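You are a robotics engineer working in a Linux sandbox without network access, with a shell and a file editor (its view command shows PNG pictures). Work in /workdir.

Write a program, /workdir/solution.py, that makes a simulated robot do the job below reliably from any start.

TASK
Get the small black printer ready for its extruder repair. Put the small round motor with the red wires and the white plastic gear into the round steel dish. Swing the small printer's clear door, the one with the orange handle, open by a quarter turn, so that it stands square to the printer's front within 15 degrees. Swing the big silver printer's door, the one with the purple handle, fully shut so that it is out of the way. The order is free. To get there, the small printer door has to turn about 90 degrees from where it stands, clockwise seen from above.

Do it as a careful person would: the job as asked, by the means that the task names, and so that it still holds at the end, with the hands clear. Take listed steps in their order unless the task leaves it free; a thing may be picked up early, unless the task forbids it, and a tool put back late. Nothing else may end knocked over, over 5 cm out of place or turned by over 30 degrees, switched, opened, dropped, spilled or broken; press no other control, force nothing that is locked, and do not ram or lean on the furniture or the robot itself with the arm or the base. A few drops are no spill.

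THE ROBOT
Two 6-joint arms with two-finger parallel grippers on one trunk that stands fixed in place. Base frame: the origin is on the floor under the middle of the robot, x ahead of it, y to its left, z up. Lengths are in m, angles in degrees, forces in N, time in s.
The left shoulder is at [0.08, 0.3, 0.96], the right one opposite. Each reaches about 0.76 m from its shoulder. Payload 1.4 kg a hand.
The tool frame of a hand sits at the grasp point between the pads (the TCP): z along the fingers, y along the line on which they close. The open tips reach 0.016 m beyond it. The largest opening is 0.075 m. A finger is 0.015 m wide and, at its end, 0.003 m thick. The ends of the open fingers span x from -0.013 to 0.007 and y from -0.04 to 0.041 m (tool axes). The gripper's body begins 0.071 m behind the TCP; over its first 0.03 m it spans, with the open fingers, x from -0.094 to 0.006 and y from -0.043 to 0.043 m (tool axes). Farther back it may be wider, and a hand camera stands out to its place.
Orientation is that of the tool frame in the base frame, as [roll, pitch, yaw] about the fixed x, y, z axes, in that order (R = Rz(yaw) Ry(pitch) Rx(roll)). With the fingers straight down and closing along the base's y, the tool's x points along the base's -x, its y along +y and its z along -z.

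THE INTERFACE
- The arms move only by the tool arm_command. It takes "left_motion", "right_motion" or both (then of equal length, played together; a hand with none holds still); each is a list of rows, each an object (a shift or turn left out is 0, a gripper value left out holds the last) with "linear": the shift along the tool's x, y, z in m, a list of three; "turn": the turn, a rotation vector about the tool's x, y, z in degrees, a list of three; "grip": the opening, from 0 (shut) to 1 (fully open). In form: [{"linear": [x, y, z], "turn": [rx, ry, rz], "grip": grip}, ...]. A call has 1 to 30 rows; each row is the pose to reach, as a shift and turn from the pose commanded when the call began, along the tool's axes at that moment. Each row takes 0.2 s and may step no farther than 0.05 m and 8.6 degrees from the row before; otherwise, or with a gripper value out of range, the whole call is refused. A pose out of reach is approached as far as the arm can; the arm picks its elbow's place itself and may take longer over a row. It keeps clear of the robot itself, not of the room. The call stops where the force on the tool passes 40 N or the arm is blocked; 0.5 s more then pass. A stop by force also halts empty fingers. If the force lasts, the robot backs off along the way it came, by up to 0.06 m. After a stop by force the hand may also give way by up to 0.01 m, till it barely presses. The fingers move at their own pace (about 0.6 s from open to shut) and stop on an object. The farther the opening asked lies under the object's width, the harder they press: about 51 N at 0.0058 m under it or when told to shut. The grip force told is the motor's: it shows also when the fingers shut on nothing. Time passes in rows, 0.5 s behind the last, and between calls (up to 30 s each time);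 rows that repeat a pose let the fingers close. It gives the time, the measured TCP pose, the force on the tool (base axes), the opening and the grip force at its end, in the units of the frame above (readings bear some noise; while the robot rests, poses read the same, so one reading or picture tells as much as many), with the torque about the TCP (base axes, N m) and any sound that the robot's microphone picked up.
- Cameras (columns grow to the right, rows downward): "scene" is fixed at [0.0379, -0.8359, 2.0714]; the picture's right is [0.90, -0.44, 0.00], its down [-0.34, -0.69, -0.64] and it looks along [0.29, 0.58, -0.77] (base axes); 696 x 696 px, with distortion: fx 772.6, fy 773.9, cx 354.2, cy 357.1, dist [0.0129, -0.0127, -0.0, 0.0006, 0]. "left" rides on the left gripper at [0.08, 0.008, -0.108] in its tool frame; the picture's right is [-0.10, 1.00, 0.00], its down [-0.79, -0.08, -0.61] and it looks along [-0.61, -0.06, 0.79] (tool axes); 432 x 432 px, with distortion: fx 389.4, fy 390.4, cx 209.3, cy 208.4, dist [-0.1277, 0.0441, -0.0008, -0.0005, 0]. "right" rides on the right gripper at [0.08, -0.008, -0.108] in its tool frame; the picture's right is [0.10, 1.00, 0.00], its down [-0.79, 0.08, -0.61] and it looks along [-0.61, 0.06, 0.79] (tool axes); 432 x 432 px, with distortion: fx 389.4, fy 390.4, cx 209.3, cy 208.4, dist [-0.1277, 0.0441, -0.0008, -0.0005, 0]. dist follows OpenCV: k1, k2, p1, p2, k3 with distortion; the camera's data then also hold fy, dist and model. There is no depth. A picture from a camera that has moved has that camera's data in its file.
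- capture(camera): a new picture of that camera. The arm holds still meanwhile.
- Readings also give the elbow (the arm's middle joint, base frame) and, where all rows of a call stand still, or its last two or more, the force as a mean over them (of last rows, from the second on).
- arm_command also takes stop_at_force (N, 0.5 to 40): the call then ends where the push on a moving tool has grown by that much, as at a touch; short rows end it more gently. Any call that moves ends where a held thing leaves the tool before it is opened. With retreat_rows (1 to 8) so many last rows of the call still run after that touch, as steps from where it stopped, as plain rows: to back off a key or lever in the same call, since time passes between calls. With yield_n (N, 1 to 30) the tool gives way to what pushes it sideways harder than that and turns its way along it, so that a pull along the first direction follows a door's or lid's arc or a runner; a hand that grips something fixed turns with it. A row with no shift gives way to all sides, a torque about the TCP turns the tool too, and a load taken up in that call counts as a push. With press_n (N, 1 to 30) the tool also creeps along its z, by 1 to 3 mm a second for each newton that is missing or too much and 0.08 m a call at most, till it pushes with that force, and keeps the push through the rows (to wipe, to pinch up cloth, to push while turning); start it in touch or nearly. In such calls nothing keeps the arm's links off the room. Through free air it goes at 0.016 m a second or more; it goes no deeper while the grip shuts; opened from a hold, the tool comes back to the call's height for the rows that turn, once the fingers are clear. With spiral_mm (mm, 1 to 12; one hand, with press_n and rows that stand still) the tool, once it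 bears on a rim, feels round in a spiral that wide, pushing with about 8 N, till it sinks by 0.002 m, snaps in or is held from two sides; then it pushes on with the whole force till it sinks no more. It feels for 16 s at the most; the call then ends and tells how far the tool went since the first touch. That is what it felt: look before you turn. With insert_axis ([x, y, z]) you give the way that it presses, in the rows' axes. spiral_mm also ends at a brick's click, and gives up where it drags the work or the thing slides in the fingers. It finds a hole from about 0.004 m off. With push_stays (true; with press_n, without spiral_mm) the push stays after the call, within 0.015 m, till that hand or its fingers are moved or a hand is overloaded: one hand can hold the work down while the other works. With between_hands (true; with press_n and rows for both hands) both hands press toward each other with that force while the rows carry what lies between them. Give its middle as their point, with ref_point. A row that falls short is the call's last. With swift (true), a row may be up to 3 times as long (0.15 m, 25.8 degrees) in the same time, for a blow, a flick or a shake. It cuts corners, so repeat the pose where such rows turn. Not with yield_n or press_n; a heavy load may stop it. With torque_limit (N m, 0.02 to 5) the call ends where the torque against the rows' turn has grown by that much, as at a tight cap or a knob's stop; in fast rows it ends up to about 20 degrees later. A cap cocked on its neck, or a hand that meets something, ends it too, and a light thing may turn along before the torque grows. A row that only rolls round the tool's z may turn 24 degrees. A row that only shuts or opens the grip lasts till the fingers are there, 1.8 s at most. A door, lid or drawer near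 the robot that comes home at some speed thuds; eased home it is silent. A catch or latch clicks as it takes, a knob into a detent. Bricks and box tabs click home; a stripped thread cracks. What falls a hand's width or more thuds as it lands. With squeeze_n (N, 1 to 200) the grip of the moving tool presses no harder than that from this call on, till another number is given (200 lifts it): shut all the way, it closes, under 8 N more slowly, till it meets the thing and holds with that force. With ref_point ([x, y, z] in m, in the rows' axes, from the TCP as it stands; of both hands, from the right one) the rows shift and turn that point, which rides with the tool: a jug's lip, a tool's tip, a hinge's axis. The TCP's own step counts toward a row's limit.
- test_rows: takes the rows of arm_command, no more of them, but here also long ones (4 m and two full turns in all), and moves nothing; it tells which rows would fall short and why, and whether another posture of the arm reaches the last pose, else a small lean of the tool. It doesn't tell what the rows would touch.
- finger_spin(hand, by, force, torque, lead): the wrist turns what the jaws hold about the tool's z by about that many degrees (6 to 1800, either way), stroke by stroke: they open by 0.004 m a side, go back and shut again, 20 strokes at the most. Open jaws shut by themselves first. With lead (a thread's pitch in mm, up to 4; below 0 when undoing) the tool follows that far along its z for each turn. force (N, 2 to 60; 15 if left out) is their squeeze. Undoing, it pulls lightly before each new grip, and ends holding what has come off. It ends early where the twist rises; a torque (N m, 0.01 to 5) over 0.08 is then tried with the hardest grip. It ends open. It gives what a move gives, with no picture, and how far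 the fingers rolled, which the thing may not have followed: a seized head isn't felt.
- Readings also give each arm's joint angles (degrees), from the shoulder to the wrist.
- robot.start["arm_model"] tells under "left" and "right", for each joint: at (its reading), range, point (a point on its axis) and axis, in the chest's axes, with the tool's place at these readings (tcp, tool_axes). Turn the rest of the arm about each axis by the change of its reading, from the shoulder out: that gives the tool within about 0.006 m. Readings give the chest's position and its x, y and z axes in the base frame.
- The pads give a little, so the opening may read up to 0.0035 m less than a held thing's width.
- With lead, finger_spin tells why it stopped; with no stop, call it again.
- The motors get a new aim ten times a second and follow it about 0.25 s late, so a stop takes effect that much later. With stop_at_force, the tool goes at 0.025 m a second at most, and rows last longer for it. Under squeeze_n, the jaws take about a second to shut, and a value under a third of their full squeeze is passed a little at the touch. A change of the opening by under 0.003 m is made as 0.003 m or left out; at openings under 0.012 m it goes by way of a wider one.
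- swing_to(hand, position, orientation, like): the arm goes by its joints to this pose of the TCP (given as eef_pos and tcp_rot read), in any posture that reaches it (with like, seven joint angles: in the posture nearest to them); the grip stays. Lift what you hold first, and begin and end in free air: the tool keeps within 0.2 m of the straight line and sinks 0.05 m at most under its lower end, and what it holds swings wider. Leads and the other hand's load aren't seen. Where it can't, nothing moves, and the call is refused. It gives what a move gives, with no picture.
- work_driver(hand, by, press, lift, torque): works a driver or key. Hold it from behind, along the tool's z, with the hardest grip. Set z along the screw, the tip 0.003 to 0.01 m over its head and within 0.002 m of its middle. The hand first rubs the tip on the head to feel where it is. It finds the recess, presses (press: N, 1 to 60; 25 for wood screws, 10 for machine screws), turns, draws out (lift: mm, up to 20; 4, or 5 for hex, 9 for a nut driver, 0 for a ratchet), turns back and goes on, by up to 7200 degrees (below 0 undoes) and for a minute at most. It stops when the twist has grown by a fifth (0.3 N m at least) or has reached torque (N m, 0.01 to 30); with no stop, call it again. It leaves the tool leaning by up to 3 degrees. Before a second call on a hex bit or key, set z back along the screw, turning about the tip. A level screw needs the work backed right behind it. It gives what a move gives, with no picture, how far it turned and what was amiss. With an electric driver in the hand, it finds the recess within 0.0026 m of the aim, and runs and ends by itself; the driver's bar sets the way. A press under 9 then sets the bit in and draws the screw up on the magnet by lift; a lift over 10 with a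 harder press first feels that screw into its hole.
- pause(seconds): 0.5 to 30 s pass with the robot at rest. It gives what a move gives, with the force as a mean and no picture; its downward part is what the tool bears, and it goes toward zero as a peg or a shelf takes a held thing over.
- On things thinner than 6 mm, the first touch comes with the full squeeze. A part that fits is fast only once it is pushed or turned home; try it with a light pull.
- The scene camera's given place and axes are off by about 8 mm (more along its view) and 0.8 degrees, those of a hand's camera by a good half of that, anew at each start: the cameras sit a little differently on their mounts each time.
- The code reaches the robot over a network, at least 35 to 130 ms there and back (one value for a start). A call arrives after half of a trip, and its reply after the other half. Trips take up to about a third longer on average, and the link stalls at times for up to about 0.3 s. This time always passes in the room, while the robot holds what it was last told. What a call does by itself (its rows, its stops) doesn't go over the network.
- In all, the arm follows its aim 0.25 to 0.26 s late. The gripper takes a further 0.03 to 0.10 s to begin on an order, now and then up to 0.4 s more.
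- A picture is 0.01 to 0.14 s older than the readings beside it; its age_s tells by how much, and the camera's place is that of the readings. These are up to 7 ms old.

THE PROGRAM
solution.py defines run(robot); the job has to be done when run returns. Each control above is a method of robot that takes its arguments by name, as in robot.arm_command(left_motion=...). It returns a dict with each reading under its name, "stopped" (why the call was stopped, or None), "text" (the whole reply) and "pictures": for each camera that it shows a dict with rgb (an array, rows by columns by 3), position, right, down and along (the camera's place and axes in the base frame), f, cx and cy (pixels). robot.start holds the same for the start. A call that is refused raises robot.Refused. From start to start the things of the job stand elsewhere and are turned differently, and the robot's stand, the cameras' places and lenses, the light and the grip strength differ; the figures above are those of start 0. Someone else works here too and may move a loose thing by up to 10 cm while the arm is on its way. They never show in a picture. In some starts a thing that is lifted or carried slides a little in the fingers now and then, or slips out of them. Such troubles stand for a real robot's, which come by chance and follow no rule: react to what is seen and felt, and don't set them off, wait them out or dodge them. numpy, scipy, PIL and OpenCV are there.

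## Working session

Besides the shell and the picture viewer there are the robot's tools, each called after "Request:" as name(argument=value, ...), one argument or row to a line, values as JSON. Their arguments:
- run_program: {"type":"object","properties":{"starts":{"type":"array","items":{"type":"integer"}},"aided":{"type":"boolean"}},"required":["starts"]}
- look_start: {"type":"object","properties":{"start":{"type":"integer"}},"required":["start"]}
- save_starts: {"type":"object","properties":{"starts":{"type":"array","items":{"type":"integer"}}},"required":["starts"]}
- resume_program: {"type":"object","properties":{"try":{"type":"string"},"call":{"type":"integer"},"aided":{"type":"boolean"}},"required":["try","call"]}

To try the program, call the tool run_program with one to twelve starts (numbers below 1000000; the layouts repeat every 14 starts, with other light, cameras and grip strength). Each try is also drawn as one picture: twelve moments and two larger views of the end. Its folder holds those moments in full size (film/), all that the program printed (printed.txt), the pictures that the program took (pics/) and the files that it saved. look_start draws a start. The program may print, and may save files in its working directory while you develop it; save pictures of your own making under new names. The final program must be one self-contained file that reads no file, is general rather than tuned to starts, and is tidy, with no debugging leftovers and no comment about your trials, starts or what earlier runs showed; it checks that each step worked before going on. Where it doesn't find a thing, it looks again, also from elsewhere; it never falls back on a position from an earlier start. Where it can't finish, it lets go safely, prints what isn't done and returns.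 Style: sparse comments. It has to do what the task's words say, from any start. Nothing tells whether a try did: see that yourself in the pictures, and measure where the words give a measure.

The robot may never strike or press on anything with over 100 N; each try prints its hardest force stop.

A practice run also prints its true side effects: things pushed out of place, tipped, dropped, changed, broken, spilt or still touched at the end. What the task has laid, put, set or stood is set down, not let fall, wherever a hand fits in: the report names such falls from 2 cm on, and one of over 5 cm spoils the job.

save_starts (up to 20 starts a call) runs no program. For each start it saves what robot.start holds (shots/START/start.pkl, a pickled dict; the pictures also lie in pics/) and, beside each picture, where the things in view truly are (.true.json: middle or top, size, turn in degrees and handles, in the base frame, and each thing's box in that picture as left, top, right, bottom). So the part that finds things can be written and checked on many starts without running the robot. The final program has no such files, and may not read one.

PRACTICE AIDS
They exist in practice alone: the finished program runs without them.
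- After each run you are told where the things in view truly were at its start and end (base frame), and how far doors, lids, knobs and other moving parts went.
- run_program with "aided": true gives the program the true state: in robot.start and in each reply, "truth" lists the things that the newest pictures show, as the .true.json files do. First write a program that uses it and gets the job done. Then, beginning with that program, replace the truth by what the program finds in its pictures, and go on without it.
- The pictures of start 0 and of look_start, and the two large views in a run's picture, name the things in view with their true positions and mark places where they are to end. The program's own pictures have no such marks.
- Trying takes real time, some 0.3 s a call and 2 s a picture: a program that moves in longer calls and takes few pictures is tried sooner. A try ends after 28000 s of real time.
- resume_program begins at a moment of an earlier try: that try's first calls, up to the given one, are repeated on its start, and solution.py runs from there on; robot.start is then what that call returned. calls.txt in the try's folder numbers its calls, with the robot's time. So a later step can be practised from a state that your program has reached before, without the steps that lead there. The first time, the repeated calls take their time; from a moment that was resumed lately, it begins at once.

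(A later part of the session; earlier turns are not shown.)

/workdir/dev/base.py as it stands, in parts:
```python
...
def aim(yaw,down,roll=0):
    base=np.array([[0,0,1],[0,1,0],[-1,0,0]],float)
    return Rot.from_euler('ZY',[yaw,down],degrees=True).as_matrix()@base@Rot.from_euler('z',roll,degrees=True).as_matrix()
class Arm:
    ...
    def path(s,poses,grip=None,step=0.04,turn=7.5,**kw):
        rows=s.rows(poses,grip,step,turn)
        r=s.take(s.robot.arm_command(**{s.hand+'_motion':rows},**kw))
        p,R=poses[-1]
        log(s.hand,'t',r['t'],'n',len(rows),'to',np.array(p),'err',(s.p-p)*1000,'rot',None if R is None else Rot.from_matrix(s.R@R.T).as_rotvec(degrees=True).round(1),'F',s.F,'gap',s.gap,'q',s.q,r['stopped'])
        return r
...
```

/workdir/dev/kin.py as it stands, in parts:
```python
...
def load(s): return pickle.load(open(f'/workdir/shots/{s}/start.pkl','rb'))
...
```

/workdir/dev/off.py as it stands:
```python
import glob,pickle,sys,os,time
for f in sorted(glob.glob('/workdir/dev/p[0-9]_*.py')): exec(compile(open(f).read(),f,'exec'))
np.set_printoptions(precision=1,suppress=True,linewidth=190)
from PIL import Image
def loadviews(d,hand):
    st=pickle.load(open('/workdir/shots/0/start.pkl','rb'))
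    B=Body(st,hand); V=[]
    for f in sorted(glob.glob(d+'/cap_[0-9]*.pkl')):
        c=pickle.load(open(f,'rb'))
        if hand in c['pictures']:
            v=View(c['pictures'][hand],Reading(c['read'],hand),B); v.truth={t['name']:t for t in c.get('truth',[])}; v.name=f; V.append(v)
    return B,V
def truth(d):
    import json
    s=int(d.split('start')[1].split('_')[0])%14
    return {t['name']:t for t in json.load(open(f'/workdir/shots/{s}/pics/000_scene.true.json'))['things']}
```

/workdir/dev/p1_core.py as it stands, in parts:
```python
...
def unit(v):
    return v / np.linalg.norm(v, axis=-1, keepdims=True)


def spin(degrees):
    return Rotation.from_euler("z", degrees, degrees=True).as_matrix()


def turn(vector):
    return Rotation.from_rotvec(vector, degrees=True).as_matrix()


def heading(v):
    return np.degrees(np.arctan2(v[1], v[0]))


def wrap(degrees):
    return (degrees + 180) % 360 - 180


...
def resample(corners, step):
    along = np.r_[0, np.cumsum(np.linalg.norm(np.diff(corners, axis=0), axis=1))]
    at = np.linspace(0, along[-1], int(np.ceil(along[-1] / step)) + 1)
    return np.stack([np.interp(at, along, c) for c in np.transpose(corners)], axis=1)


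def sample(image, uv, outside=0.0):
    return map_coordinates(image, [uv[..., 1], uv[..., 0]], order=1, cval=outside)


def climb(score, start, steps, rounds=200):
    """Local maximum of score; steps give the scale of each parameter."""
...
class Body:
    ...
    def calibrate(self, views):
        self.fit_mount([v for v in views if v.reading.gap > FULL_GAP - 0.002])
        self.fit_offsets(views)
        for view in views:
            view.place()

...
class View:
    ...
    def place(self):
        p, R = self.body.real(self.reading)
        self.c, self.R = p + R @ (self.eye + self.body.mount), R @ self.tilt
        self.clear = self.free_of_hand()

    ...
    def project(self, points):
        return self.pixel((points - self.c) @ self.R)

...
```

View /workdir/tmp/a.png

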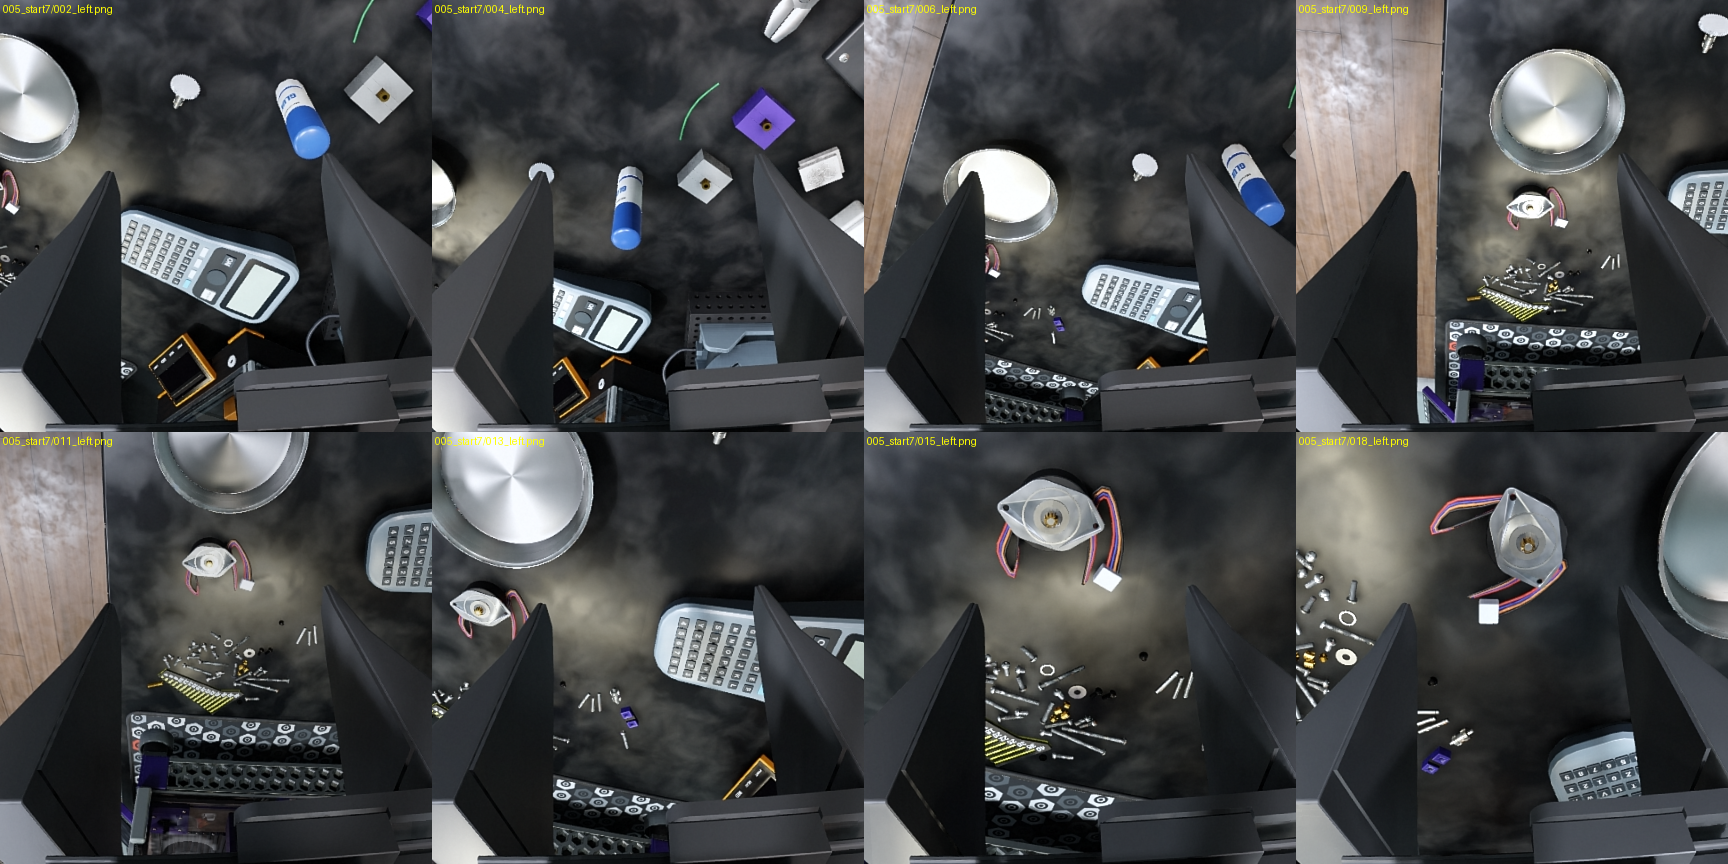

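```bash
cd /workdir && cat > tmp/g2.py <<'E'
exec(open('/workdir/dev/off.py').read())
ims=[]
for d in ('runs/003_start0','runs/003_start11'):
    B,V=loadviews(d,'left'); B.calibrate(V[:16]); g=truth(d)['white gear']; row=[]
    for v in V[18:23]:
        u=v.project(np.array(g['centre'])); s=0.028*v.f/np.linalg.norm(v.c-g['centre'])
        M=np.array([[170/s,0,170-u[0]*170/s],[0,170/s,170-u[1]*170/s]])
        row.append(cv2.warpAffine(v.rgb,M,(340,340),flags=cv2.INTER_CUBIC).clip(0,255).astype(np.uint8))
        print(d,u,(v.c-g['centre'])*1000,g['yaw'])
    ims.append(np.hstack(row))
Image.fromarray(np.vstack(ims)).save('tmp/a.png')
E
python3 tmp/g2.py
```

```text
runs/003_start0 [212.1  94.7] [-79.    6.1 210.4] -53.0
runs/003_start0 [207.7 121.7] [-78.7   8.2 162.4] -53.0
runs/003_start0 [209.4 141.3] [-51.3  63.4 158.7] -53.0
runs/003_start0 [209.1 129.5] [-63.  -49.4 160.5] -53.0
runs/003_start0 [206.7  73.2] [-80.7   8.5 249.4] -53.0
runs/003_start11 [210.1  95.4] [-78.3   6.9 211.2] 92.0
runs/003_start11 [210.1 125.3] [-81.    7.2 163.1] 92.0
runs/003_start11 [216.7 141.3] [-52.4  61.  156.1] 92.0
runs/003_start11 [213.3 131.7] [-63.3 -51.3 161.7] 92.0
runs/003_start11 [210.3  75.6] [-80.5   6.5 249.1] 92.0
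```

View /workdir/tmp/a.png

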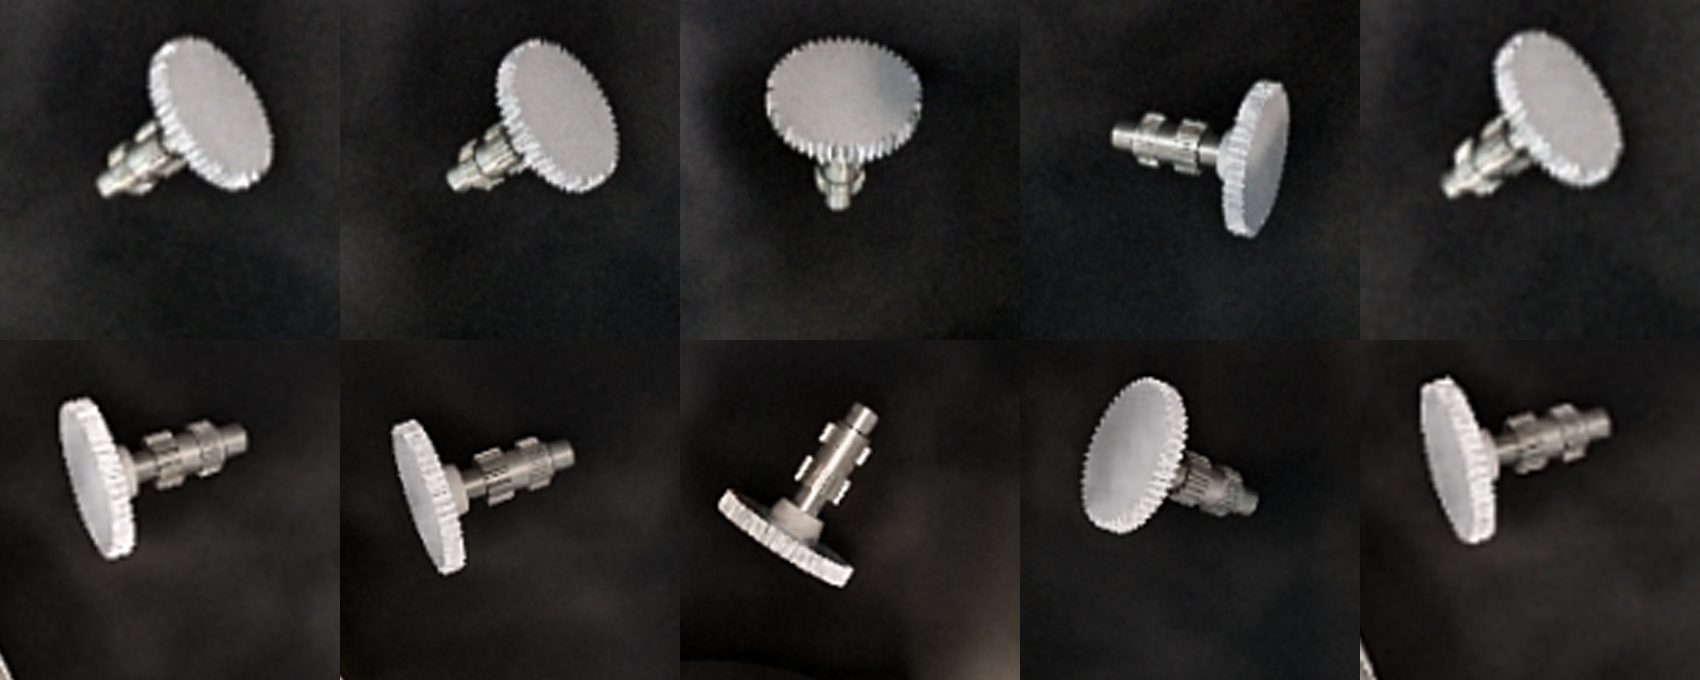

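```bash
cd /workdir && cat > dev/p2_vision.py <<'E'


def evidence(view, kind, blur):
    """How strongly each pixel shows brightness or one of the colours."""
    key = kind, round(2 * blur) / 2
    if kind not in view.cache:
        r, g, b = np.moveaxis(cv2.GaussianBlur(view.rgb, (0, 0), 0.5), 2, 0)
        if kind == "light":
            view.cache[kind] = np.sqrt((r + g + b) / 3 + 5) / 4
        elif kind == "red":
            view.cache[kind] = np.clip(5 * (r - g - 0.5 * np.abs(g - b)) / (r + 25) - 0.3, 0, 1.5)
        elif kind == "orange":
            view.cache[kind] = np.clip(3 * np.minimum(r - b, 3 * (r - g)) / (r + 25), 0, 1.5)
        else:
            view.cache[kind] = np.clip(4 * np.minimum(b - g, 6 * (r - g) + 0.3 * b) / (b + 25), 0, 1.5)
    if key not in view.cache:
        view.cache[key] = cv2.GaussianBlur(view.cache[kind], (0, 0), max(key[1], 0.3))
    return view.cache[key]


def circle(radius, height=0.0, count=36):
    angles = np.linspace(0, 2 * np.pi, count, endpoint=False)
    return np.c_[radius * np.cos(angles), radius * np.sin(angles), np.full(count, height)]


def border(points, kind, weight, depth=(0, 0, 0)):
    """The closed edge of a plate; depth is half of the plate's thickness."""
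    n = len(points)
    along = np.roll(points, -1, axis=0) - np.roll(points, 1, axis=0)
    return (points, along, unit(points - points.mean(axis=0)), np.tile(depth, (n, 1)),
            np.zeros(n), np.full(n, kind), np.full(n, weight / n))


def tube(corners, radius, kind, weight):
    line = resample(np.array(corners, float), 0.003)
    along, n = np.gradient(line, axis=0), 2 * len(line)
    return (np.vstack([line, line]), np.vstack([along, -along]), np.zeros((n, 3)), np.zeros((n, 3)),
            np.full(n, radius), np.full(n, kind), np.full(n, weight / n))


class Shape:
    """Edges of a rigid thing; each is brighter or more coloured on its inner side."""

    def __init__(self, *strands, period=360):
        self.points, self.along, self.outward, self.depth, self.radius, self.kind, weight = (
            np.concatenate(column) for column in zip(*strands))
        self.weight, self.period = weight / weight.sum(), period
        self.kinds = {kind: self.kind == kind for kind in np.unique(self.kind)}

    def flanks(self, view, place, yaw, width):
        R = spin(yaw)
        normal = unit(np.cross(self.along, self.points + (place - view.c) @ R))
        normal *= np.where((normal * self.outward).sum(axis=1) < 0, -1, 1)[:, None]
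        reach = self.radius + np.abs((normal * self.depth).sum(axis=1))
        inset = np.where(self.radius > 0, np.minimum(width, self.radius), width)
        return [(self.points + normal * k[:, None]) @ R.T + place for k in (reach - inset, reach + width)]

    def score(self, view, place, yaw, width, shifts=np.zeros((1, 3))):
        """Mean contrast across the edges that are in view, for each shift of the place."""
        pixel = np.linalg.norm(place - view.c) / view.f
        width = max(width, 1.3 * pixel)
        inner, outer = (view.project(p + shifts[:, None]) for p in self.flanks(view, place, yaw, width))
        seen = sample(view.clear, inner) * sample(view.clear, outer) * self.weight
        contrast = np.zeros(seen.shape)
        for kind, part in self.kinds.items():
            image = evidence(view, kind, 0.45 * width / pixel)
            contrast[:, part] = sample(image, inner[:, part]) - sample(image, outer[:, part])
        return (seen * np.tanh(1.5 * contrast)).sum(axis=1) / (0.7 * seen.sum(axis=1) + 0.3)


def gear_shape(dip):
    """The gear about its disc's middle, its shaft along x and dipping by so many degrees."""
    R = turn([0, 90 + dip, 0])
    disc = border(circle(GEAR_RADIUS) @ R.T, "light", 3, R[:, 2] * 0.0015)
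    shaft = tube(np.outer([0.012, 0.0245], R[:, 2]), 0.0031, "light", 1)
    return Shape(disc, shaft, period=360 if dip > -90 else 1)


def motor_shape():
    ear = np.array([[22.3, 1.5], [19.5, 5], [9, 12.7], [4, 15], [0, 15.5]])
    half = np.vstack([ear, (ear * [-1, 1])[-2::-1]])
    flange = resample(np.c_[np.vstack([half, -half, half[:1]]), np.full(2 * len(half) + 1, 16)], 3)[:-1]
    plug = resample(np.array([[-46.7, 10.7, 5], [-34.3, 10.7, 5], [-34.3, 21.7, 5], [-46.7, 21.7, 5],
                              [-46.7, 10.7, 5]]), 3)[:-1]
    wires = [tube(wire, 0.002, "red", len(wire) / 5) for wire in WIRES]
    return Shape(border(flange @ spin(20).T / 1000, "light", 3), border(plug / 1000, "light", 1), *wires)


def handle_shape(colour, height, leg, bend, radius):
    """An upright bow handle about its bar's middle; x points away from the door."""
    arc = circle(bend, count=16)[:5] + [-bend, height / 2 - bend, 0]
    top = np.vstack([arc, [-leg, height / 2, 0]])[:, [0, 2, 1]]
    return Shape(tube(np.vstack([(top * [1, 1, -1])[::-1], top]), radius, colour, 1))


GEAR_RADIUS = 0.0118
WIRES = [np.c_[wire, np.full(len(wire), 1.5)] / 1000 for wire in (
    [(-39.1, 9.7), (-35.7, 0.7), (-27.7, -9.3), (-19.7, -16.3), (-15.3, -17.9)],
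    [(-19.7, -1.3), (-27.7, 9.7), (-33.1, 24.7)],
    [(12.7, 20.7), (11.7, 28.7), (7.7, 36.3), (-0.3, 41.1)])]
RIM_RADIUS, RIM_HEIGHT, FLOOR_RADIUS = 0.0553, 0.031, 0.045
DISH = Shape(border(circle(RIM_RADIUS, RIM_HEIGHT, 90), "light", 1), period=1)
MOTOR = motor_shape()
GEAR = gear_shape(22)


def rough_fit(shape, view, place, reach, step=0.004):
    """Best place and heading on a level grid round `place`."""
    ticks = np.arange(-reach, reach + step / 2, step)
    shifts = np.stack(np.meshgrid(ticks, ticks, [0.0]), -1).reshape(-1, 3)
    yaws = np.arange(0, shape.period, 15)
    scores = np.array([shape.score(view, place, yaw, 0.8 * step, shifts) for yaw in yaws])
    i, j = np.unravel_index(scores.argmax(), scores.shape)
    return place + shifts[j], yaws[i], scores[i, j]


def fine_fit(shape, views, place, yaw, slack, widths=(0.002, 0.001)):
    """Refines a pose; along the line of sight it may stray by about `slack`."""
    ray = unit(place - views[-1].c)
    side = unit(np.cross(ray, UP + [0.01, 0, 0]))
    axes, x = np.array([side, np.cross(ray, side), ray]), np.array([0, 0, 0, yaw], float)
    for width in widths:
        def score(x):
            fit = np.mean([shape.score(v, place + x[:3] @ axes, x[3], width)[0] for v in views])
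            return fit - 0.01 * (x[2] / slack) ** 2
        x, value = climb(score, x, [width, width, min(slack, 4 * width), 2500 * width], 150)
    return place + x[:3] @ axes, wrap(x[3]), value


def blobs(view, kind, radius, level, count):
    """Places on a level plane where the picture shows a patch of about that radius."""
    step = radius / 5
    ticks = np.arange(-0.45, 0.45, step)
    plane = np.stack(np.meshgrid(view.c[0] + ticks, view.c[1] + ticks, [level]), -1)[:, :, 0]
    uv = view.project(plane)
    seen = sample(view.clear, uv) * ((plane - view.c) @ view.R[:, 2] > 0.05)
    shown = sample(evidence(view, kind, 1), uv) * seen
    inner, outer = (gaussian_filter(shown, s) / (gaussian_filter(seen, s) + 0.01) for s in (3, 6))
    patch = (inner - outer) * (gaussian_filter(seen, 3) > 0.3)
    peaks = (patch == cv2.dilate(patch, np.ones((7, 7)))) & (patch > 0)
    return plane[peaks][np.argsort(-patch[peaks])[:count]]
E
cat > tmp/d1.py <<'E'
exec(open('/workdir/dev/off.py').read())
K={'steel parts dish':(DISH,'light',0.055,0.02,0,0.04,3),'small round motor':(MOTOR,'red',0.035,0.0,0,0.032,3),'white gear':(GEAR,'light',0.012,0.0117,0.0117,0.012,12)}
def detect(name,v,table=0.75):
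    sh,kind,rad,lev,h,reach,n=K[name]; out=[]
    for p in blobs(v,kind,rad,table+lev,n):
        p=np.r_[p[:2],table+h]; out.append(rough_fit(sh,v,p,reach))
    out.sort(key=lambda r:-r[2])
    out=[fine_fit(sh,[v],p,y,0.008) for p,y,s in out[:3]]
    return sorted(out,key=lambda r:-r[2])
if __name__=='__main__':
  for d,n in (('runs/003_start0',16),('runs/005_start11',9),('runs/005_start7',9),('runs/005_start12',9),('runs/005_start9',9)):
    B,V=loadviews(d,'left'); B.calibrate(V[:n]); T=truth(d); print(d)
    for name in K:
        c=np.array(T[name]['centre']); line=[]; t0=time.time()
        for v in V[:7]:
            R=detect(name,v); good=[r for r in R if np.linalg.norm((r[0]-c)[:2])<0.035]; bad=[r[2] for r in R if np.linalg.norm((r[0]-c)[:2])>=0.035]
            line.append((f'{good[0][2]:.2f} z{(good[0][0][2]-0.75-K[name][4])*1000:+.0f}'+(f' y{wrap(good[0][1]-T[name]["yaw"]):+.0f}' if 'dish' not in name else '') if good else '-')+f' ({max(bad+[0]):.2f})')
        print('  ',name[:8],' | '.join(line),round(time.time()-t0,1))
E
python3 tmp/d1.py
```

```text
runs/003_start0
   steel pa 0.86 z-1 (0.29) | 0.90 z-2 (0.33) | 0.82 z-0 (0.47) | 0.87 z-1 (0.32) | - (0.37) | 0.90 z-2 (0.20) | 0.86 z-3 (0.39) 0.9
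   small ro 0.63 z-1 y-0 (0.38) | 0.64 z-2 y+1 (0.16) | 0.70 z-2 y+1 (0.24) | 0.70 z+6 y+0 (0.18) | 0.63 z+9 y+0 (0.22) | 0.70 z+3 y-0 (0.09) | 0.43 z+3 y+2 (0.20) 4.5
   white ge - (0.60) | - (0.71) | - (0.63) | - (0.76) | - (0.87) | - (0.55) | - (0.42) 2.2
runs/005_start11
   steel pa 0.80 z-2 (0.34) | 0.58 z-2 (0.46) | 0.80 z-4 (0.55) | 0.78 z-4 (0.15) | - (0.21) | 0.82 z-4 (0.35) | - (0.31) 1.0
   small ro 0.69 z+5 y-2 (0.32) | 0.42 z+0 y+2 (0.22) | 0.76 z+2 y-1 (0.08) | 0.56 z+3 y-0 (0.14) | 0.70 z+11 y-0 (0.24) | 0.62 z+5 y-1 (0.25) | 0.69 z+1 y+0 (0.25) 4.4
   white ge - (0.70) | - (0.62) | 0.94 z+1 y-1 (0.63) | - (0.77) | - (0.85) | - (0.67) | - (0.53) 2.1
runs/005_start7
   steel pa 0.72 z-2 (0.42) | - (0.47) | 0.79 z-3 (0.37) | 0.81 z-4 (0.37) | 0.67 z-2 (0.27) | 0.72 z-4 (0.39) | - (0.27) 0.9
   small ro 0.47 z-1 y+1 (0.31) | - (0.19) | 0.46 z-3 y-1 (0.15) | - (0.71) | 0.64 z+9 y-1 (0.32) | 0.61 z+7 y-3 (0.37) | 0.67 z+2 y-0 (0.29) 3.5
   white ge 0.92 z+3 y-1 (0.66) | - (0.51) | 0.90 z+1 y-1 (0.68) | 0.88 z+1 y-0 (0.78) | - (0.86) | - (0.62) | - (0.49) 2.1
runs/005_start12
   steel pa 0.80 z+2 (0.30) | 0.77 z-2 (0.51) | 0.80 z+2 (0.14) | - (0.22) | - (0.28) | 0.57 z-1 (0.17) | - (0.25) 0.9
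   small ro 0.52 z+6 y+1 (0.30) | 0.45 z-1 y+2 (0.22) | 0.51 z+0 y+0 (0.05) | 0.56 z+2 y-3 (0.27) | 0.46 z+15 y-0 (0.32) | 0.53 z+9 y+1 (0.09) | 0.54 z+4 y+1 (0.20) 3.8
   white ge - (0.63) | 0.88 z+5 y-3 (0.58) | - (0.67) | - (0.73) | - (0.76) | - (0.83) | - (0.52) 2.1
runs/005_start9
   steel pa 0.71 z-0 (0.37) | 0.74 z-1 (0.45) | 0.79 z-2 (0.33) | 0.68 z-1 (0.17) | - (0.19) | - (0.29) | - (0.27) 1.0
   small ro - (0.33) | - (0.38) | 0.45 z+4 y+7 (0.31) | 0.61 z+10 y+1 (0.25) | 0.56 z+0 y+0 (0.21) | 0.61 z+9 y+1 (0.31) | 0.67 z+3 y+2 (0.19) 4.4
   white ge - (0.62) | 0.87 z+0 y+0 (0.65) | 0.88 z+1 y-1 (0.64) | - (0.84) | - (0.78) | - (0.63) | - (0.52) 2.1
```

```bash
cd /workdir && cat > tmp/d2.py <<'E'
__name__='x'; exec(open('tmp/d1.py').read())
def crop(v,sh,p,y,half,size=200,txt=''):
    u=v.project(p); s=half*v.f/np.linalg.norm(v.c-p); k=size/2/s
    M=np.array([[k,0,size/2-u[0]*k],[0,k,size/2-u[1]*k]])
    a=cv2.warpAffine(v.rgb,M,(size,size),flags=cv2.INTER_CUBIC).clip(0,255).astype(np.uint8)
    for q in v.project(sh.flanks(v,p,y,0)[0]): cv2.circle(a,tuple(np.round(M@np.r_[q,1]).astype(int)),0,(0,255,0),-1)
    cv2.putText(a,txt,(2,12),0,0.45,(255,255,0)); return a
rows=[]
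for d,n in (('runs/003_start0',16),('runs/005_start11',9),('runs/005_start7',9),('runs/005_start9',9)):
    B,V=loadviews(d,'left'); B.calibrate(V[:n]); row=[]
    for v in V[:6]:
        p,y,s=detect('white gear',v)[0]; row.append(crop(v,GEAR,p,y,0.035,200,f'{s:.2f} {p[0]:.2f} {p[1]:.2f}'))
    for v in V[4:7]:
        p,y,s=detect('small round motor',v)[0]; row.append(crop(v,MOTOR,p,y,0.05,200,f'{s:.2f}'))
    rows.append(np.hstack(row))
Image.fromarray(np.vstack(rows)).save('tmp/a.png')
E
python3 tmp/d2.py
```

```text
(no output)
```

View /workdir/tmp/a.png

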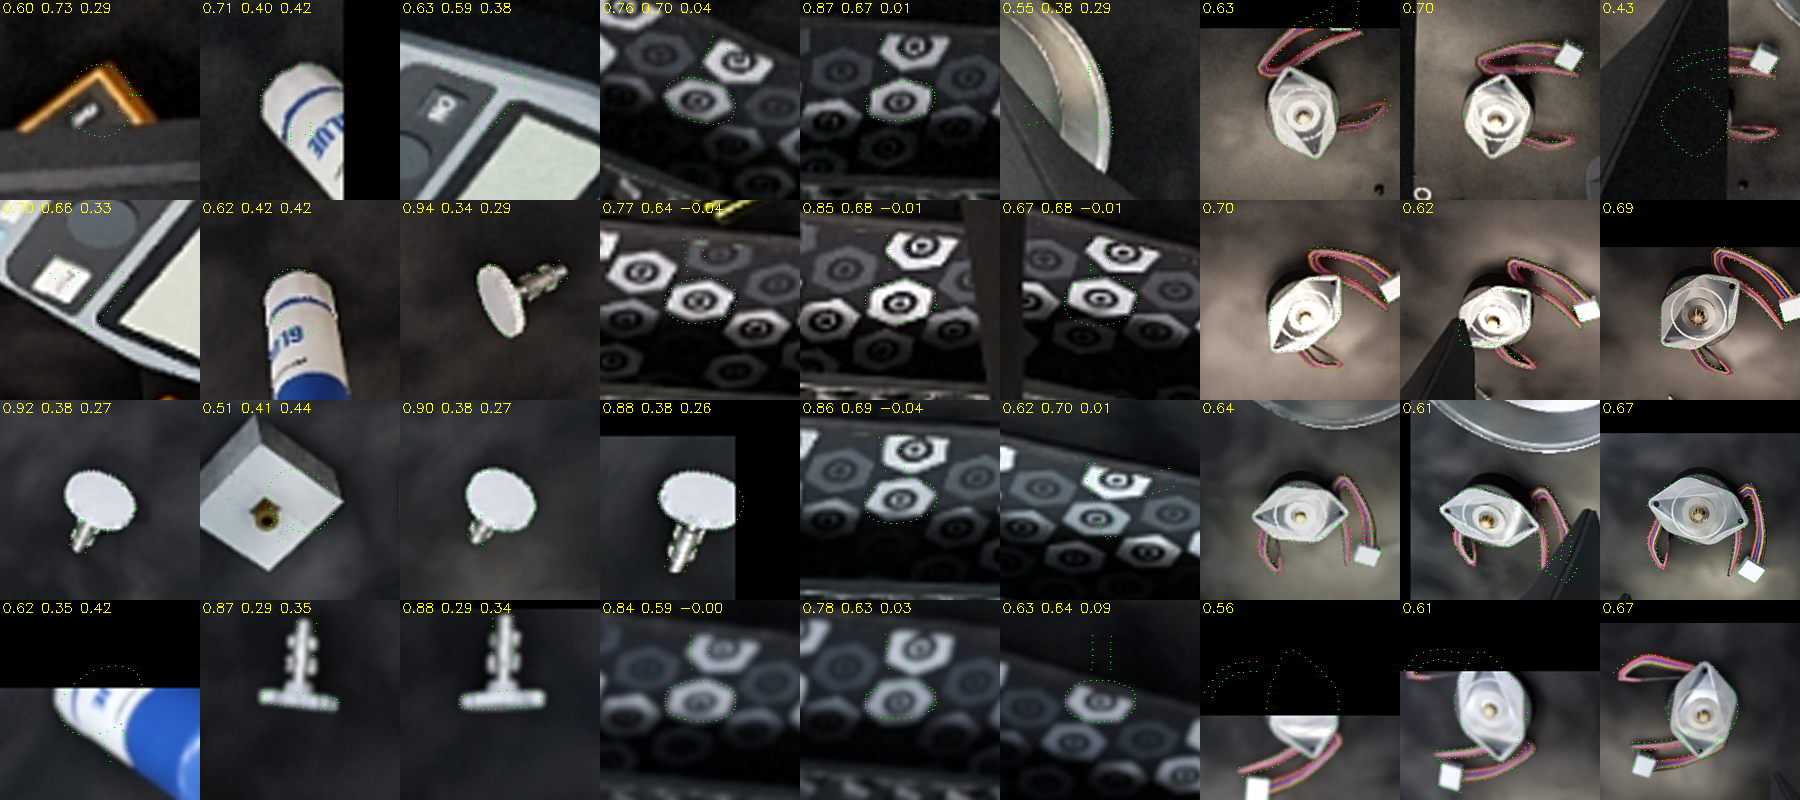

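```bash
cd /workdir && cat dev/kin.py | head -70; cat > tmp/d3.py <<'E'
__name__='x'; exec(open('tmp/d1.py').read())
def mshape(sf,hf,sw,hp,hw):
    ear = np.array([[22.3, 1.5], [19.5, 5], [9, 12.7], [4, 15], [0, 15.5]])*sf
    half = np.vstack([ear, (ear * [-1, 1])[-2::-1]])
    flange = resample(np.c_[np.vstack([half, -half, half[:1]]), np.full(2 * len(half) + 1, hf)], 3)[:-1]
    plug = resample(np.array([[-46.7, 10.7, hp], [-34.3, 10.7, hp], [-34.3, 21.7, hp], [-46.7, 21.7, hp],[-46.7, 10.7, hp]])*[sw,sw,1], 3)[:-1]
    wires = [tube(wire*[sw,sw,0]+[0,0,hw/1000], 0.002, "red", len(wire) / 5) for wire in WIRES]
    return Shape(border(flange @ spin(20).T / 1000, "light", 3), border(plug / 1000, "light", 1), *wires)
S=[]
for d,n,ks in (('runs/003_start0',16,range(7,16)),('runs/003_start11',16,range(7,16)),('runs/005_start11',9,(6,7,8)),('runs/005_start7',9,(6,7,8)),('runs/005_start12',9,(6,7,8)),('runs/005_start9',9,(6,7,8))):
    B,V=loadviews(d,'left'); B.calibrate(V[:n]); T=truth(d)['small round motor']; l=[]
    for k in ks:
        v=V[k]; p,y,s=detect('small round motor',v)[0]; p,y,s=fine_fit(MOTOR,[v],p,y,0.03); S.append([v,p,y]); l.append(f"{(p-T['centre']+spin(T['yaw'])@[-.011,.015,.01])*1000} {s:.2f}")
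    print(d,*l)
    if '003' in d:
        T=truth(d)['white gear']; l=[]
        for v in V[18:23]:
            p,y,s=detect('white gear',v)[0]; p,y,s=fine_fit(GEAR,[v],p,y,0.03); l.append(f"{(p-T['centre']+spin(T['yaw'])@[.0111,0,-.0047])*1000} {s:.2f}")
        print('   gear',*l)
E
python3 tmp/d3.py
```

```text
import numpy as np, pickle
from scipy.spatial.transform import Rotation as Rot
from scipy.optimize import least_squares
def load(s): return pickle.load(open(f'/workdir/shots/{s}/start.pkl','rb'))
class Kin:
    def __init__(s,start,hand):
        m=start['arm_model'][hand]
        s.at=np.array(m['at']); s.rng=np.array(m['range']); s.pt=np.array(m['point'])+start['chest position']; s.ax=np.array(m['axis'])
        s.tcp=np.array(m['tcp'])+start['chest position']; s.R=np.array(m['tool_axes']).T
        s.idx=[0,1,3,4,5,6]
    def fk(s,q,pts=False):
        R=np.eye(3); t=np.zeros(3); P=[]
        for i in s.idx:
            P.append(R@s.pt[i]+t)
            Ri=Rot.from_rotvec(s.ax[i]/np.linalg.norm(s.ax[i])*np.radians(q[i]-s.at[i])).as_matrix()
            t=t+R@(s.pt[i]-Ri@s.pt[i]); R=R@Ri
        if pts: return R@s.tcp+t,R@s.R,P
        return R@s.tcp+t,R@s.R
    def ik(s,p,R,q0=None):
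        q0=s.at.copy() if q0 is None else np.array(q0,float)
        def f(x):
            q=q0.copy(); q[s.idx]=x
            a,B=s.fk(q)
            return np.r_[a-p,0.2*Rot.from_matrix(B@R.T).as_rotvec()]
        lo,hi=s.rng[s.idx].T
        r=least_squares(f,np.clip(q0[s.idx],lo+.1,hi-.1),bounds=(lo,hi),x_scale=50,xtol=1e-10,ftol=1e-12,gtol=1e-12)
        q=q0.copy(); q[s.idx]=r.x
        return q,np.linalg.norm(r.fun)
def aim(yaw,down,roll=0):
    "tool z at heading yaw, 'down' degrees under the horizon; roll 0 keeps the camera underneath"
    base=np.array([[0,0,1],[0,1,0],[-1,0,0]],float)
    return Rot.from_euler('ZY',[yaw,down],degrees=True).as_matrix()@base@Rot.from_euler('z',roll,degrees=True).as_matrix()
runs/003_start0 [-0.8  8.6  3.7] 0.69 [ 1.8 10.2  2.7] 0.69 [ 2.1 10.3  0.6] 0.61 [ 2.  10.2 -0.4] 0.62 [ 1.7 10.  -0.6] 0.66 [ 2.   9.7 -1.7] 0.65 [2.6 6.3 2.3] 0.71 [ 2.6 11.3  1.7] 0.65 [ 6.8 11.8  2.1] 0.66
   gear [-5.3 -1.4  4.5] 0.94 [-4.8 -0.1  1.6] 0.94 [-3.8  2.1  1.5] 0.89 [ 0.  -0.3 -8.4] 0.92 [-6.4 -3.8  6.5] 0.93
runs/003_start11 [10.4 -6.  -0.1] 0.70 [14.  -5.8 -2.9] 0.68 [13.7 -5.4 -5.7] 0.62 [13.6 -5.6 -6.3] 0.66 [13.9 -5.8 -6.6] 0.69 [13.7 -5.5 -4.3] 0.72 [12.7 -9.  -1.6] 0.73 [15.3 -5.6 -5.2] 0.69 [17.9 -4.3 -4.4] 0.64
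   gear [-8.1  0.4 -1.2] 0.93 [-5.9 -1.4 -1. ] 0.91 [-7.   2.1  1.8] 0.87 [-3.1 -2.6 -2.4] 0.95 [-11.7   1.    4.1] 0.92
runs/005_start11 [11.3 -6.5  1. ] 0.69 [ 13.1 -10.5   4.5] 0.72 [17.8 -5.8  3.7] 0.67
runs/005_start7 [-9.1 -7.8  1.7] 0.67 [ -7.6 -11.2   1.1] 0.64 [-3.9 -5.9  0.6] 0.66
runs/005_start12 [3.3 0.5 4.4] 0.54 [ 3.7 -2.2  6.4] 0.62 [5.2 3.2 6. ] 0.62
runs/005_start9 [-7.7 -6.7  3.3] 0.67 [ -5.6 -10.2   2.8] 0.65 [-3.3 -2.4  3.6] 0.71
```

```bash
cd /workdir && python3 - <<'E'
import re
s=open('dev/p2_vision.py').read()
s=s.replace("ear = np.array([[22.3, 1.5], [19.5, 5], [9, 12.7], [4, 15], [0, 15.5]])","ear = np.array([[22.9, 1.5], [20, 5.1], [9.2, 13], [4.1, 15.4], [0, 15.9]])")
s=s.replace("""[[-46.7, 10.7, 5], [-34.3, 10.7, 5], [-34.3, 21.7, 5], [-46.7, 21.7, 5],
                              [-46.7, 10.7, 5]]""","""[[-47.8, 11, 5], [-35.2, 11, 5], [-35.2, 22.2, 5], [-47.8, 22.2, 5],
                              [-47.8, 11, 5]]""")
s=s.replace("[(-39.1, 9.7), (-35.7, 0.7), (-27.7, -9.3), (-19.7, -16.3), (-15.3, -17.9)]","[(-40, 10), (-36.6, 0.7), (-28.4, -9.5), (-20.2, -16.7), (-15.7, -18.3)]")
s=s.replace("[(-19.7, -1.3), (-27.7, 9.7), (-33.1, 24.7)]","[(-20.2, -1.3), (-28.4, 10), (-34, 25.3)]")
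s=s.replace("[(12.7, 20.7), (11.7, 28.7), (7.7, 36.3), (-0.3, 41.1)]","[(13, 21.2), (12, 29.4), (7.9, 37.2), (-0.3, 42.1)]")
s=s.replace("GEAR_RADIUS = 0.0118","GEAR_RADIUS = 0.012")
open('dev/p2_vision.py','w').write(s)
E
python3 tmp/d3.py; cat > tmp/s1.py <<'E'
exec(open('/workdir/dev/off.py').read())
sys.path.insert(0,'dev'); import kin
st=kin.load(0); K=kin.Kin(st,'left'); print(K.rng.tolist()); print(np.round(K.pt,3).tolist())
for z in (0.92,0.98,1.04):
  for p in ((0.22,0.42),(0.28,0.42),(0.33,0.45),(0.3,0.3),(0.36,0.3),(0.33,0.15),(0.42,0.08)):
    l=[]
    for dn in (90,100,110,120):
        az=heading(np.array(p)-[0.08,0.3]); q,e=K.ik(np.r_[p,z],aim(az,dn)); l.append(f'{e*1000:.0f}:{q[4]:.0f}')
    print(z,p,l)
E
python3 tmp/s1.py
```

```text
runs/003_start0 [ 2.   7.9 -1.9] 0.69 [ 3.8  9.8 -1.7] 0.69 [ 4.1  9.9 -3.3] 0.62 [ 4.1  9.6 -4.2] 0.62 [ 3.7  9.5 -4.1] 0.67 [ 3.9  9.4 -4.8] 0.65 [ 4.2  7.3 -1.6] 0.70 [ 3.9  9.6 -2. ] 0.65 [ 6.8  9.2 -2.6] 0.65
   gear [-5.  -1.4  3.6] 0.94 [-4.3 -0.1  0.7] 0.94 [-3.4  1.6  0.2] 0.89 [  0.6   0.3 -10.1] 0.92 [-5.8 -3.8  4.8] 0.93
runs/003_start11 [12.9 -6.7 -5.9] 0.69 [15.8 -6.4 -7.5] 0.67 [15.4 -6.1 -9.7] 0.62 [15.3 -6.2 -9.9] 0.65 [ 15.7  -6.4 -10.3] 0.69 [15.5 -6.2 -8.1] 0.72 [14.1 -8.1 -5.6] 0.72 [16.3 -7.5 -8.9] 0.70 [17.3 -6.6 -8.3] 0.65
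   gear [-7.7  0.3 -2.3] 0.93 [-5.7 -1.4 -1.5] 0.91 [-6.6  1.5  0.4] 0.86 [-2.5 -2.3 -3.6] 0.95 [-11.4   1.    3.4] 0.93
runs/005_start11 [12.8 -7.6 -3.4] 0.68 [14.6 -9.6  0.5] 0.71 [17.8 -7.9  0. ] 0.68
runs/005_start7 [-8.  -8.8 -2.3] 0.66 [ -6.5 -10.2  -3.1] 0.62 [-4.2 -7.8 -3.3] 0.66
runs/005_start12 [ 5.1 -0.6  0.5] 0.54 [ 5.3 -1.4  2.5] 0.62 [5.6 0.7 1.9] 0.62
runs/005_start9 [-6.  -6.9 -0.9] 0.66 [-4.2 -8.5 -1.1] 0.64 [-3.  -3.7 -0.2] 0.70
[[-148.0, 173.0], [-88.0, 118.0], [0.0, 0.0], [2.0, 175.0], [-88.0, 88.0], [2.0, 178.0], [-118.0, 118.0]]
[[0.06, 0.3, 0.919], [0.08, 0.3, 0.96], [0.08, 0.3, 0.96], [0.199, 0.299, 1.196], [0.441, 0.298, 1.125], [0.481, 0.298, 1.051], [0.441, 0.298, 1.016]]
0.92 (0.22, 0.42) ['0:62', '0:69', '0:77', '0:84']
0.92 (0.28, 0.42) ['0:62', '0:71', '0:80', '4:88']
0.92 (0.33, 0.45) ['0:65', '0:76', '0:88', '27:88']
0.92 (0.3, 0.3) ['0:62', '0:71', '0:79', '0:88']
0.92 (0.36, 0.3) ['0:64', '0:75', '0:86', '23:88']
0.92 (0.33, 0.15) ['0:65', '0:76', '0:88', '27:88']
0.92 (0.42, 0.08) ['0:81', '19:88', '47:88', '76:88']
0.98 (0.22, 0.42) ['0:76', '0:83', '6:88', '29:88']
0.98 (0.28, 0.42) ['0:76', '0:85', '16:88', '41:88']
0.98 (0.33, 0.45) ['0:78', '4:88', '31:88', '58:88']
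0.98 (0.3, 0.3) ['0:75', '0:84', '13:88', '38:88']
0.98 (0.36, 0.3) ['0:78', '1:88', '28:88', '55:88']
0.98 (0.33, 0.15) ['0:78', '4:88', '31:88', '58:88']
0.98 (0.42, 0.08) ['14:88', '43:88', '71:88', '99:88']
1.04 (0.22, 0.42) ['4:88', '28:88', '51:88', '74:88']
1.04 (0.28, 0.42) ['4:88', '30:88', '55:88', '81:88']
1.04 (0.33, 0.45) ['11:88', '39:88', '66:88', '93:88']
1.04 (0.3, 0.3) ['4:88', '29:88', '54:88', '79:88']
1.04 (0.36, 0.3) ['10:88', '37:88', '64:88', '91:88']
1.04 (0.33, 0.15) ['11:88', '39:88', '66:88', '93:88']
1.04 (0.42, 0.08) ['41:88', '70:88', '98:88', '126:88']
```

View /workdir/shots/9/pics/000_scene.png

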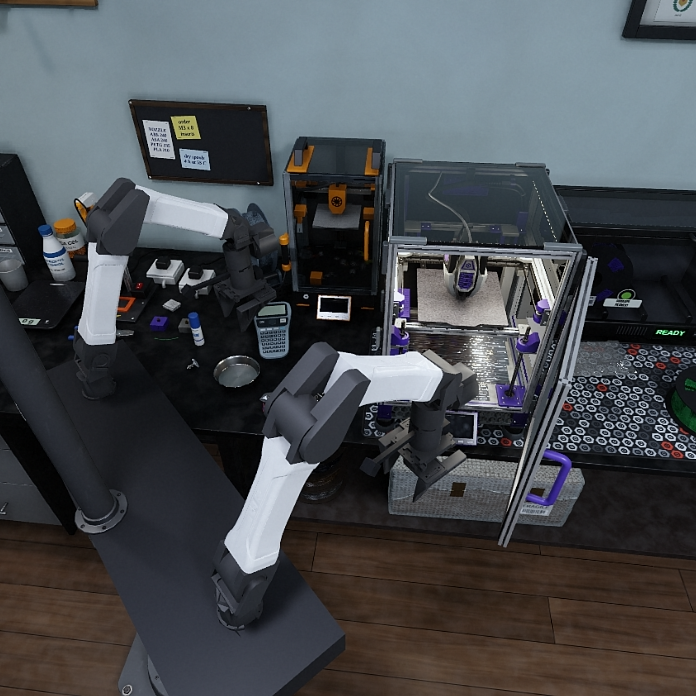

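```bash
cd /workdir && cat > tmp/s2.py <<'E'
exec(open('/workdir/dev/off.py').read())
sys.path.insert(0,'dev'); import kin
st=kin.load(0); K=kin.Kin(st,'left'); B,V=loadviews('runs/005_start7','left'); v=V[0]
clear=cv2.erode(v.clear,np.ones((37,37)),borderValue=0)
G=np.mgrid[0.15:0.6:0.01,-0.1:0.62:0.01].reshape(2,-1).T; G=np.c_[G,np.full(len(G),0.76)]
import json
P=np.array([t['centre'] for s in range(14) for t in json.load(open(f'shots/{s}/pics/000_scene.true.json'))['things'] if t['name'] in('white gear','small round motor','steel parts dish')])
d=np.linalg.norm(G[:,None]-P,axis=2).min(1); on=G[:,0]+G[:,1]>0.41
G,d=G[on&(d<0.11)],d[on&(d<0.11)]; W=np.where(d<0.04,1,0.25)
C=[]
for x in (0.26,0.3,0.34,0.38):
  for y in np.arange(0.1,0.5,0.04):
    for z in (0.94,0.98):
      for dy in (-40,-20,0,20,40):
        for dn in (90,100,110):
          az=heading(np.array([x,y])-[0.06,0.3]); yaw=5*round((az+dy)/5); R=aim(yaw,dn); p=np.array([x,y,z])
          if dn>100 and z>0.95: continue
          q,e=K.ik(p,R)
          if e>1e-4 or q[4]>84: continue
          c=p+R@v.eye; uv=v.pixel((G-c)@(R@v.tilt))
          C.append(((x,round(y,2),z,yaw,dn),(sample(clear,uv)>0.5)&(np.linalg.norm(G-c,axis=1)<0.46)))
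M=np.array([c[1] for c in C]); pickle.dump((C,G,W),open('tmp/cover.pkl','wb'))
for n in (5,6):
  sel=[]
  for it in range(n*8):
    if len(sel)==n: sel.pop(0)
    cnt=M[sel].sum(0); sel.append(int(np.argmax(M@(W*np.where(cnt==0,1,np.where(cnt==1,0.15,0))))))
  cov=M[sel].any(0); print(n,[tuple(map(float,C[i][0])) for i in sel],cov[W==1].mean(),cov.mean())
for k in range(4):
    cnt=M[sel].sum(0); sel.append(int(np.argmax(M@(cnt==0).astype(float)))); print(C[sel[-1]][0],M[sel].any(0).mean())
E
time python3 tmp/s2.py
```

```text
5 [(0.26, 0.3, 0.98, 40.0, 100.0), (0.38, 0.14, 0.98, -5.0, 90.0), (0.26, 0.42, 0.98, 30.0, 100.0), (0.38, 0.18, 0.94, -60.0, 90.0), (0.26, 0.38, 0.98, -20.0, 100.0)] 0.9989648033126294 0.9417273673257024
6 [(0.38, 0.26, 0.94, -45.0, 90.0), (0.38, 0.14, 0.98, -45.0, 90.0), (0.26, 0.38, 0.98, 20.0, 100.0), (0.3, 0.22, 0.94, -40.0, 90.0), (0.26, 0.38, 0.98, -20.0, 100.0), (0.26, 0.46, 0.94, 0.0, 110.0)] 1.0 0.9464099895941728
(0.26, np.float64(0.38), 0.98, 60, 100) 0.9771071800208116
(0.38, np.float64(0.18), 0.94, -40, 90) 0.9854318418314256
(0.26, np.float64(0.26), 0.94, 30, 110) 0.9927159209157128
(0.34, np.float64(0.1), 0.94, -35, 90) 0.9953173777315296
real	0m11.277s
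user	0m11.552s
sys	0m0.050s
```

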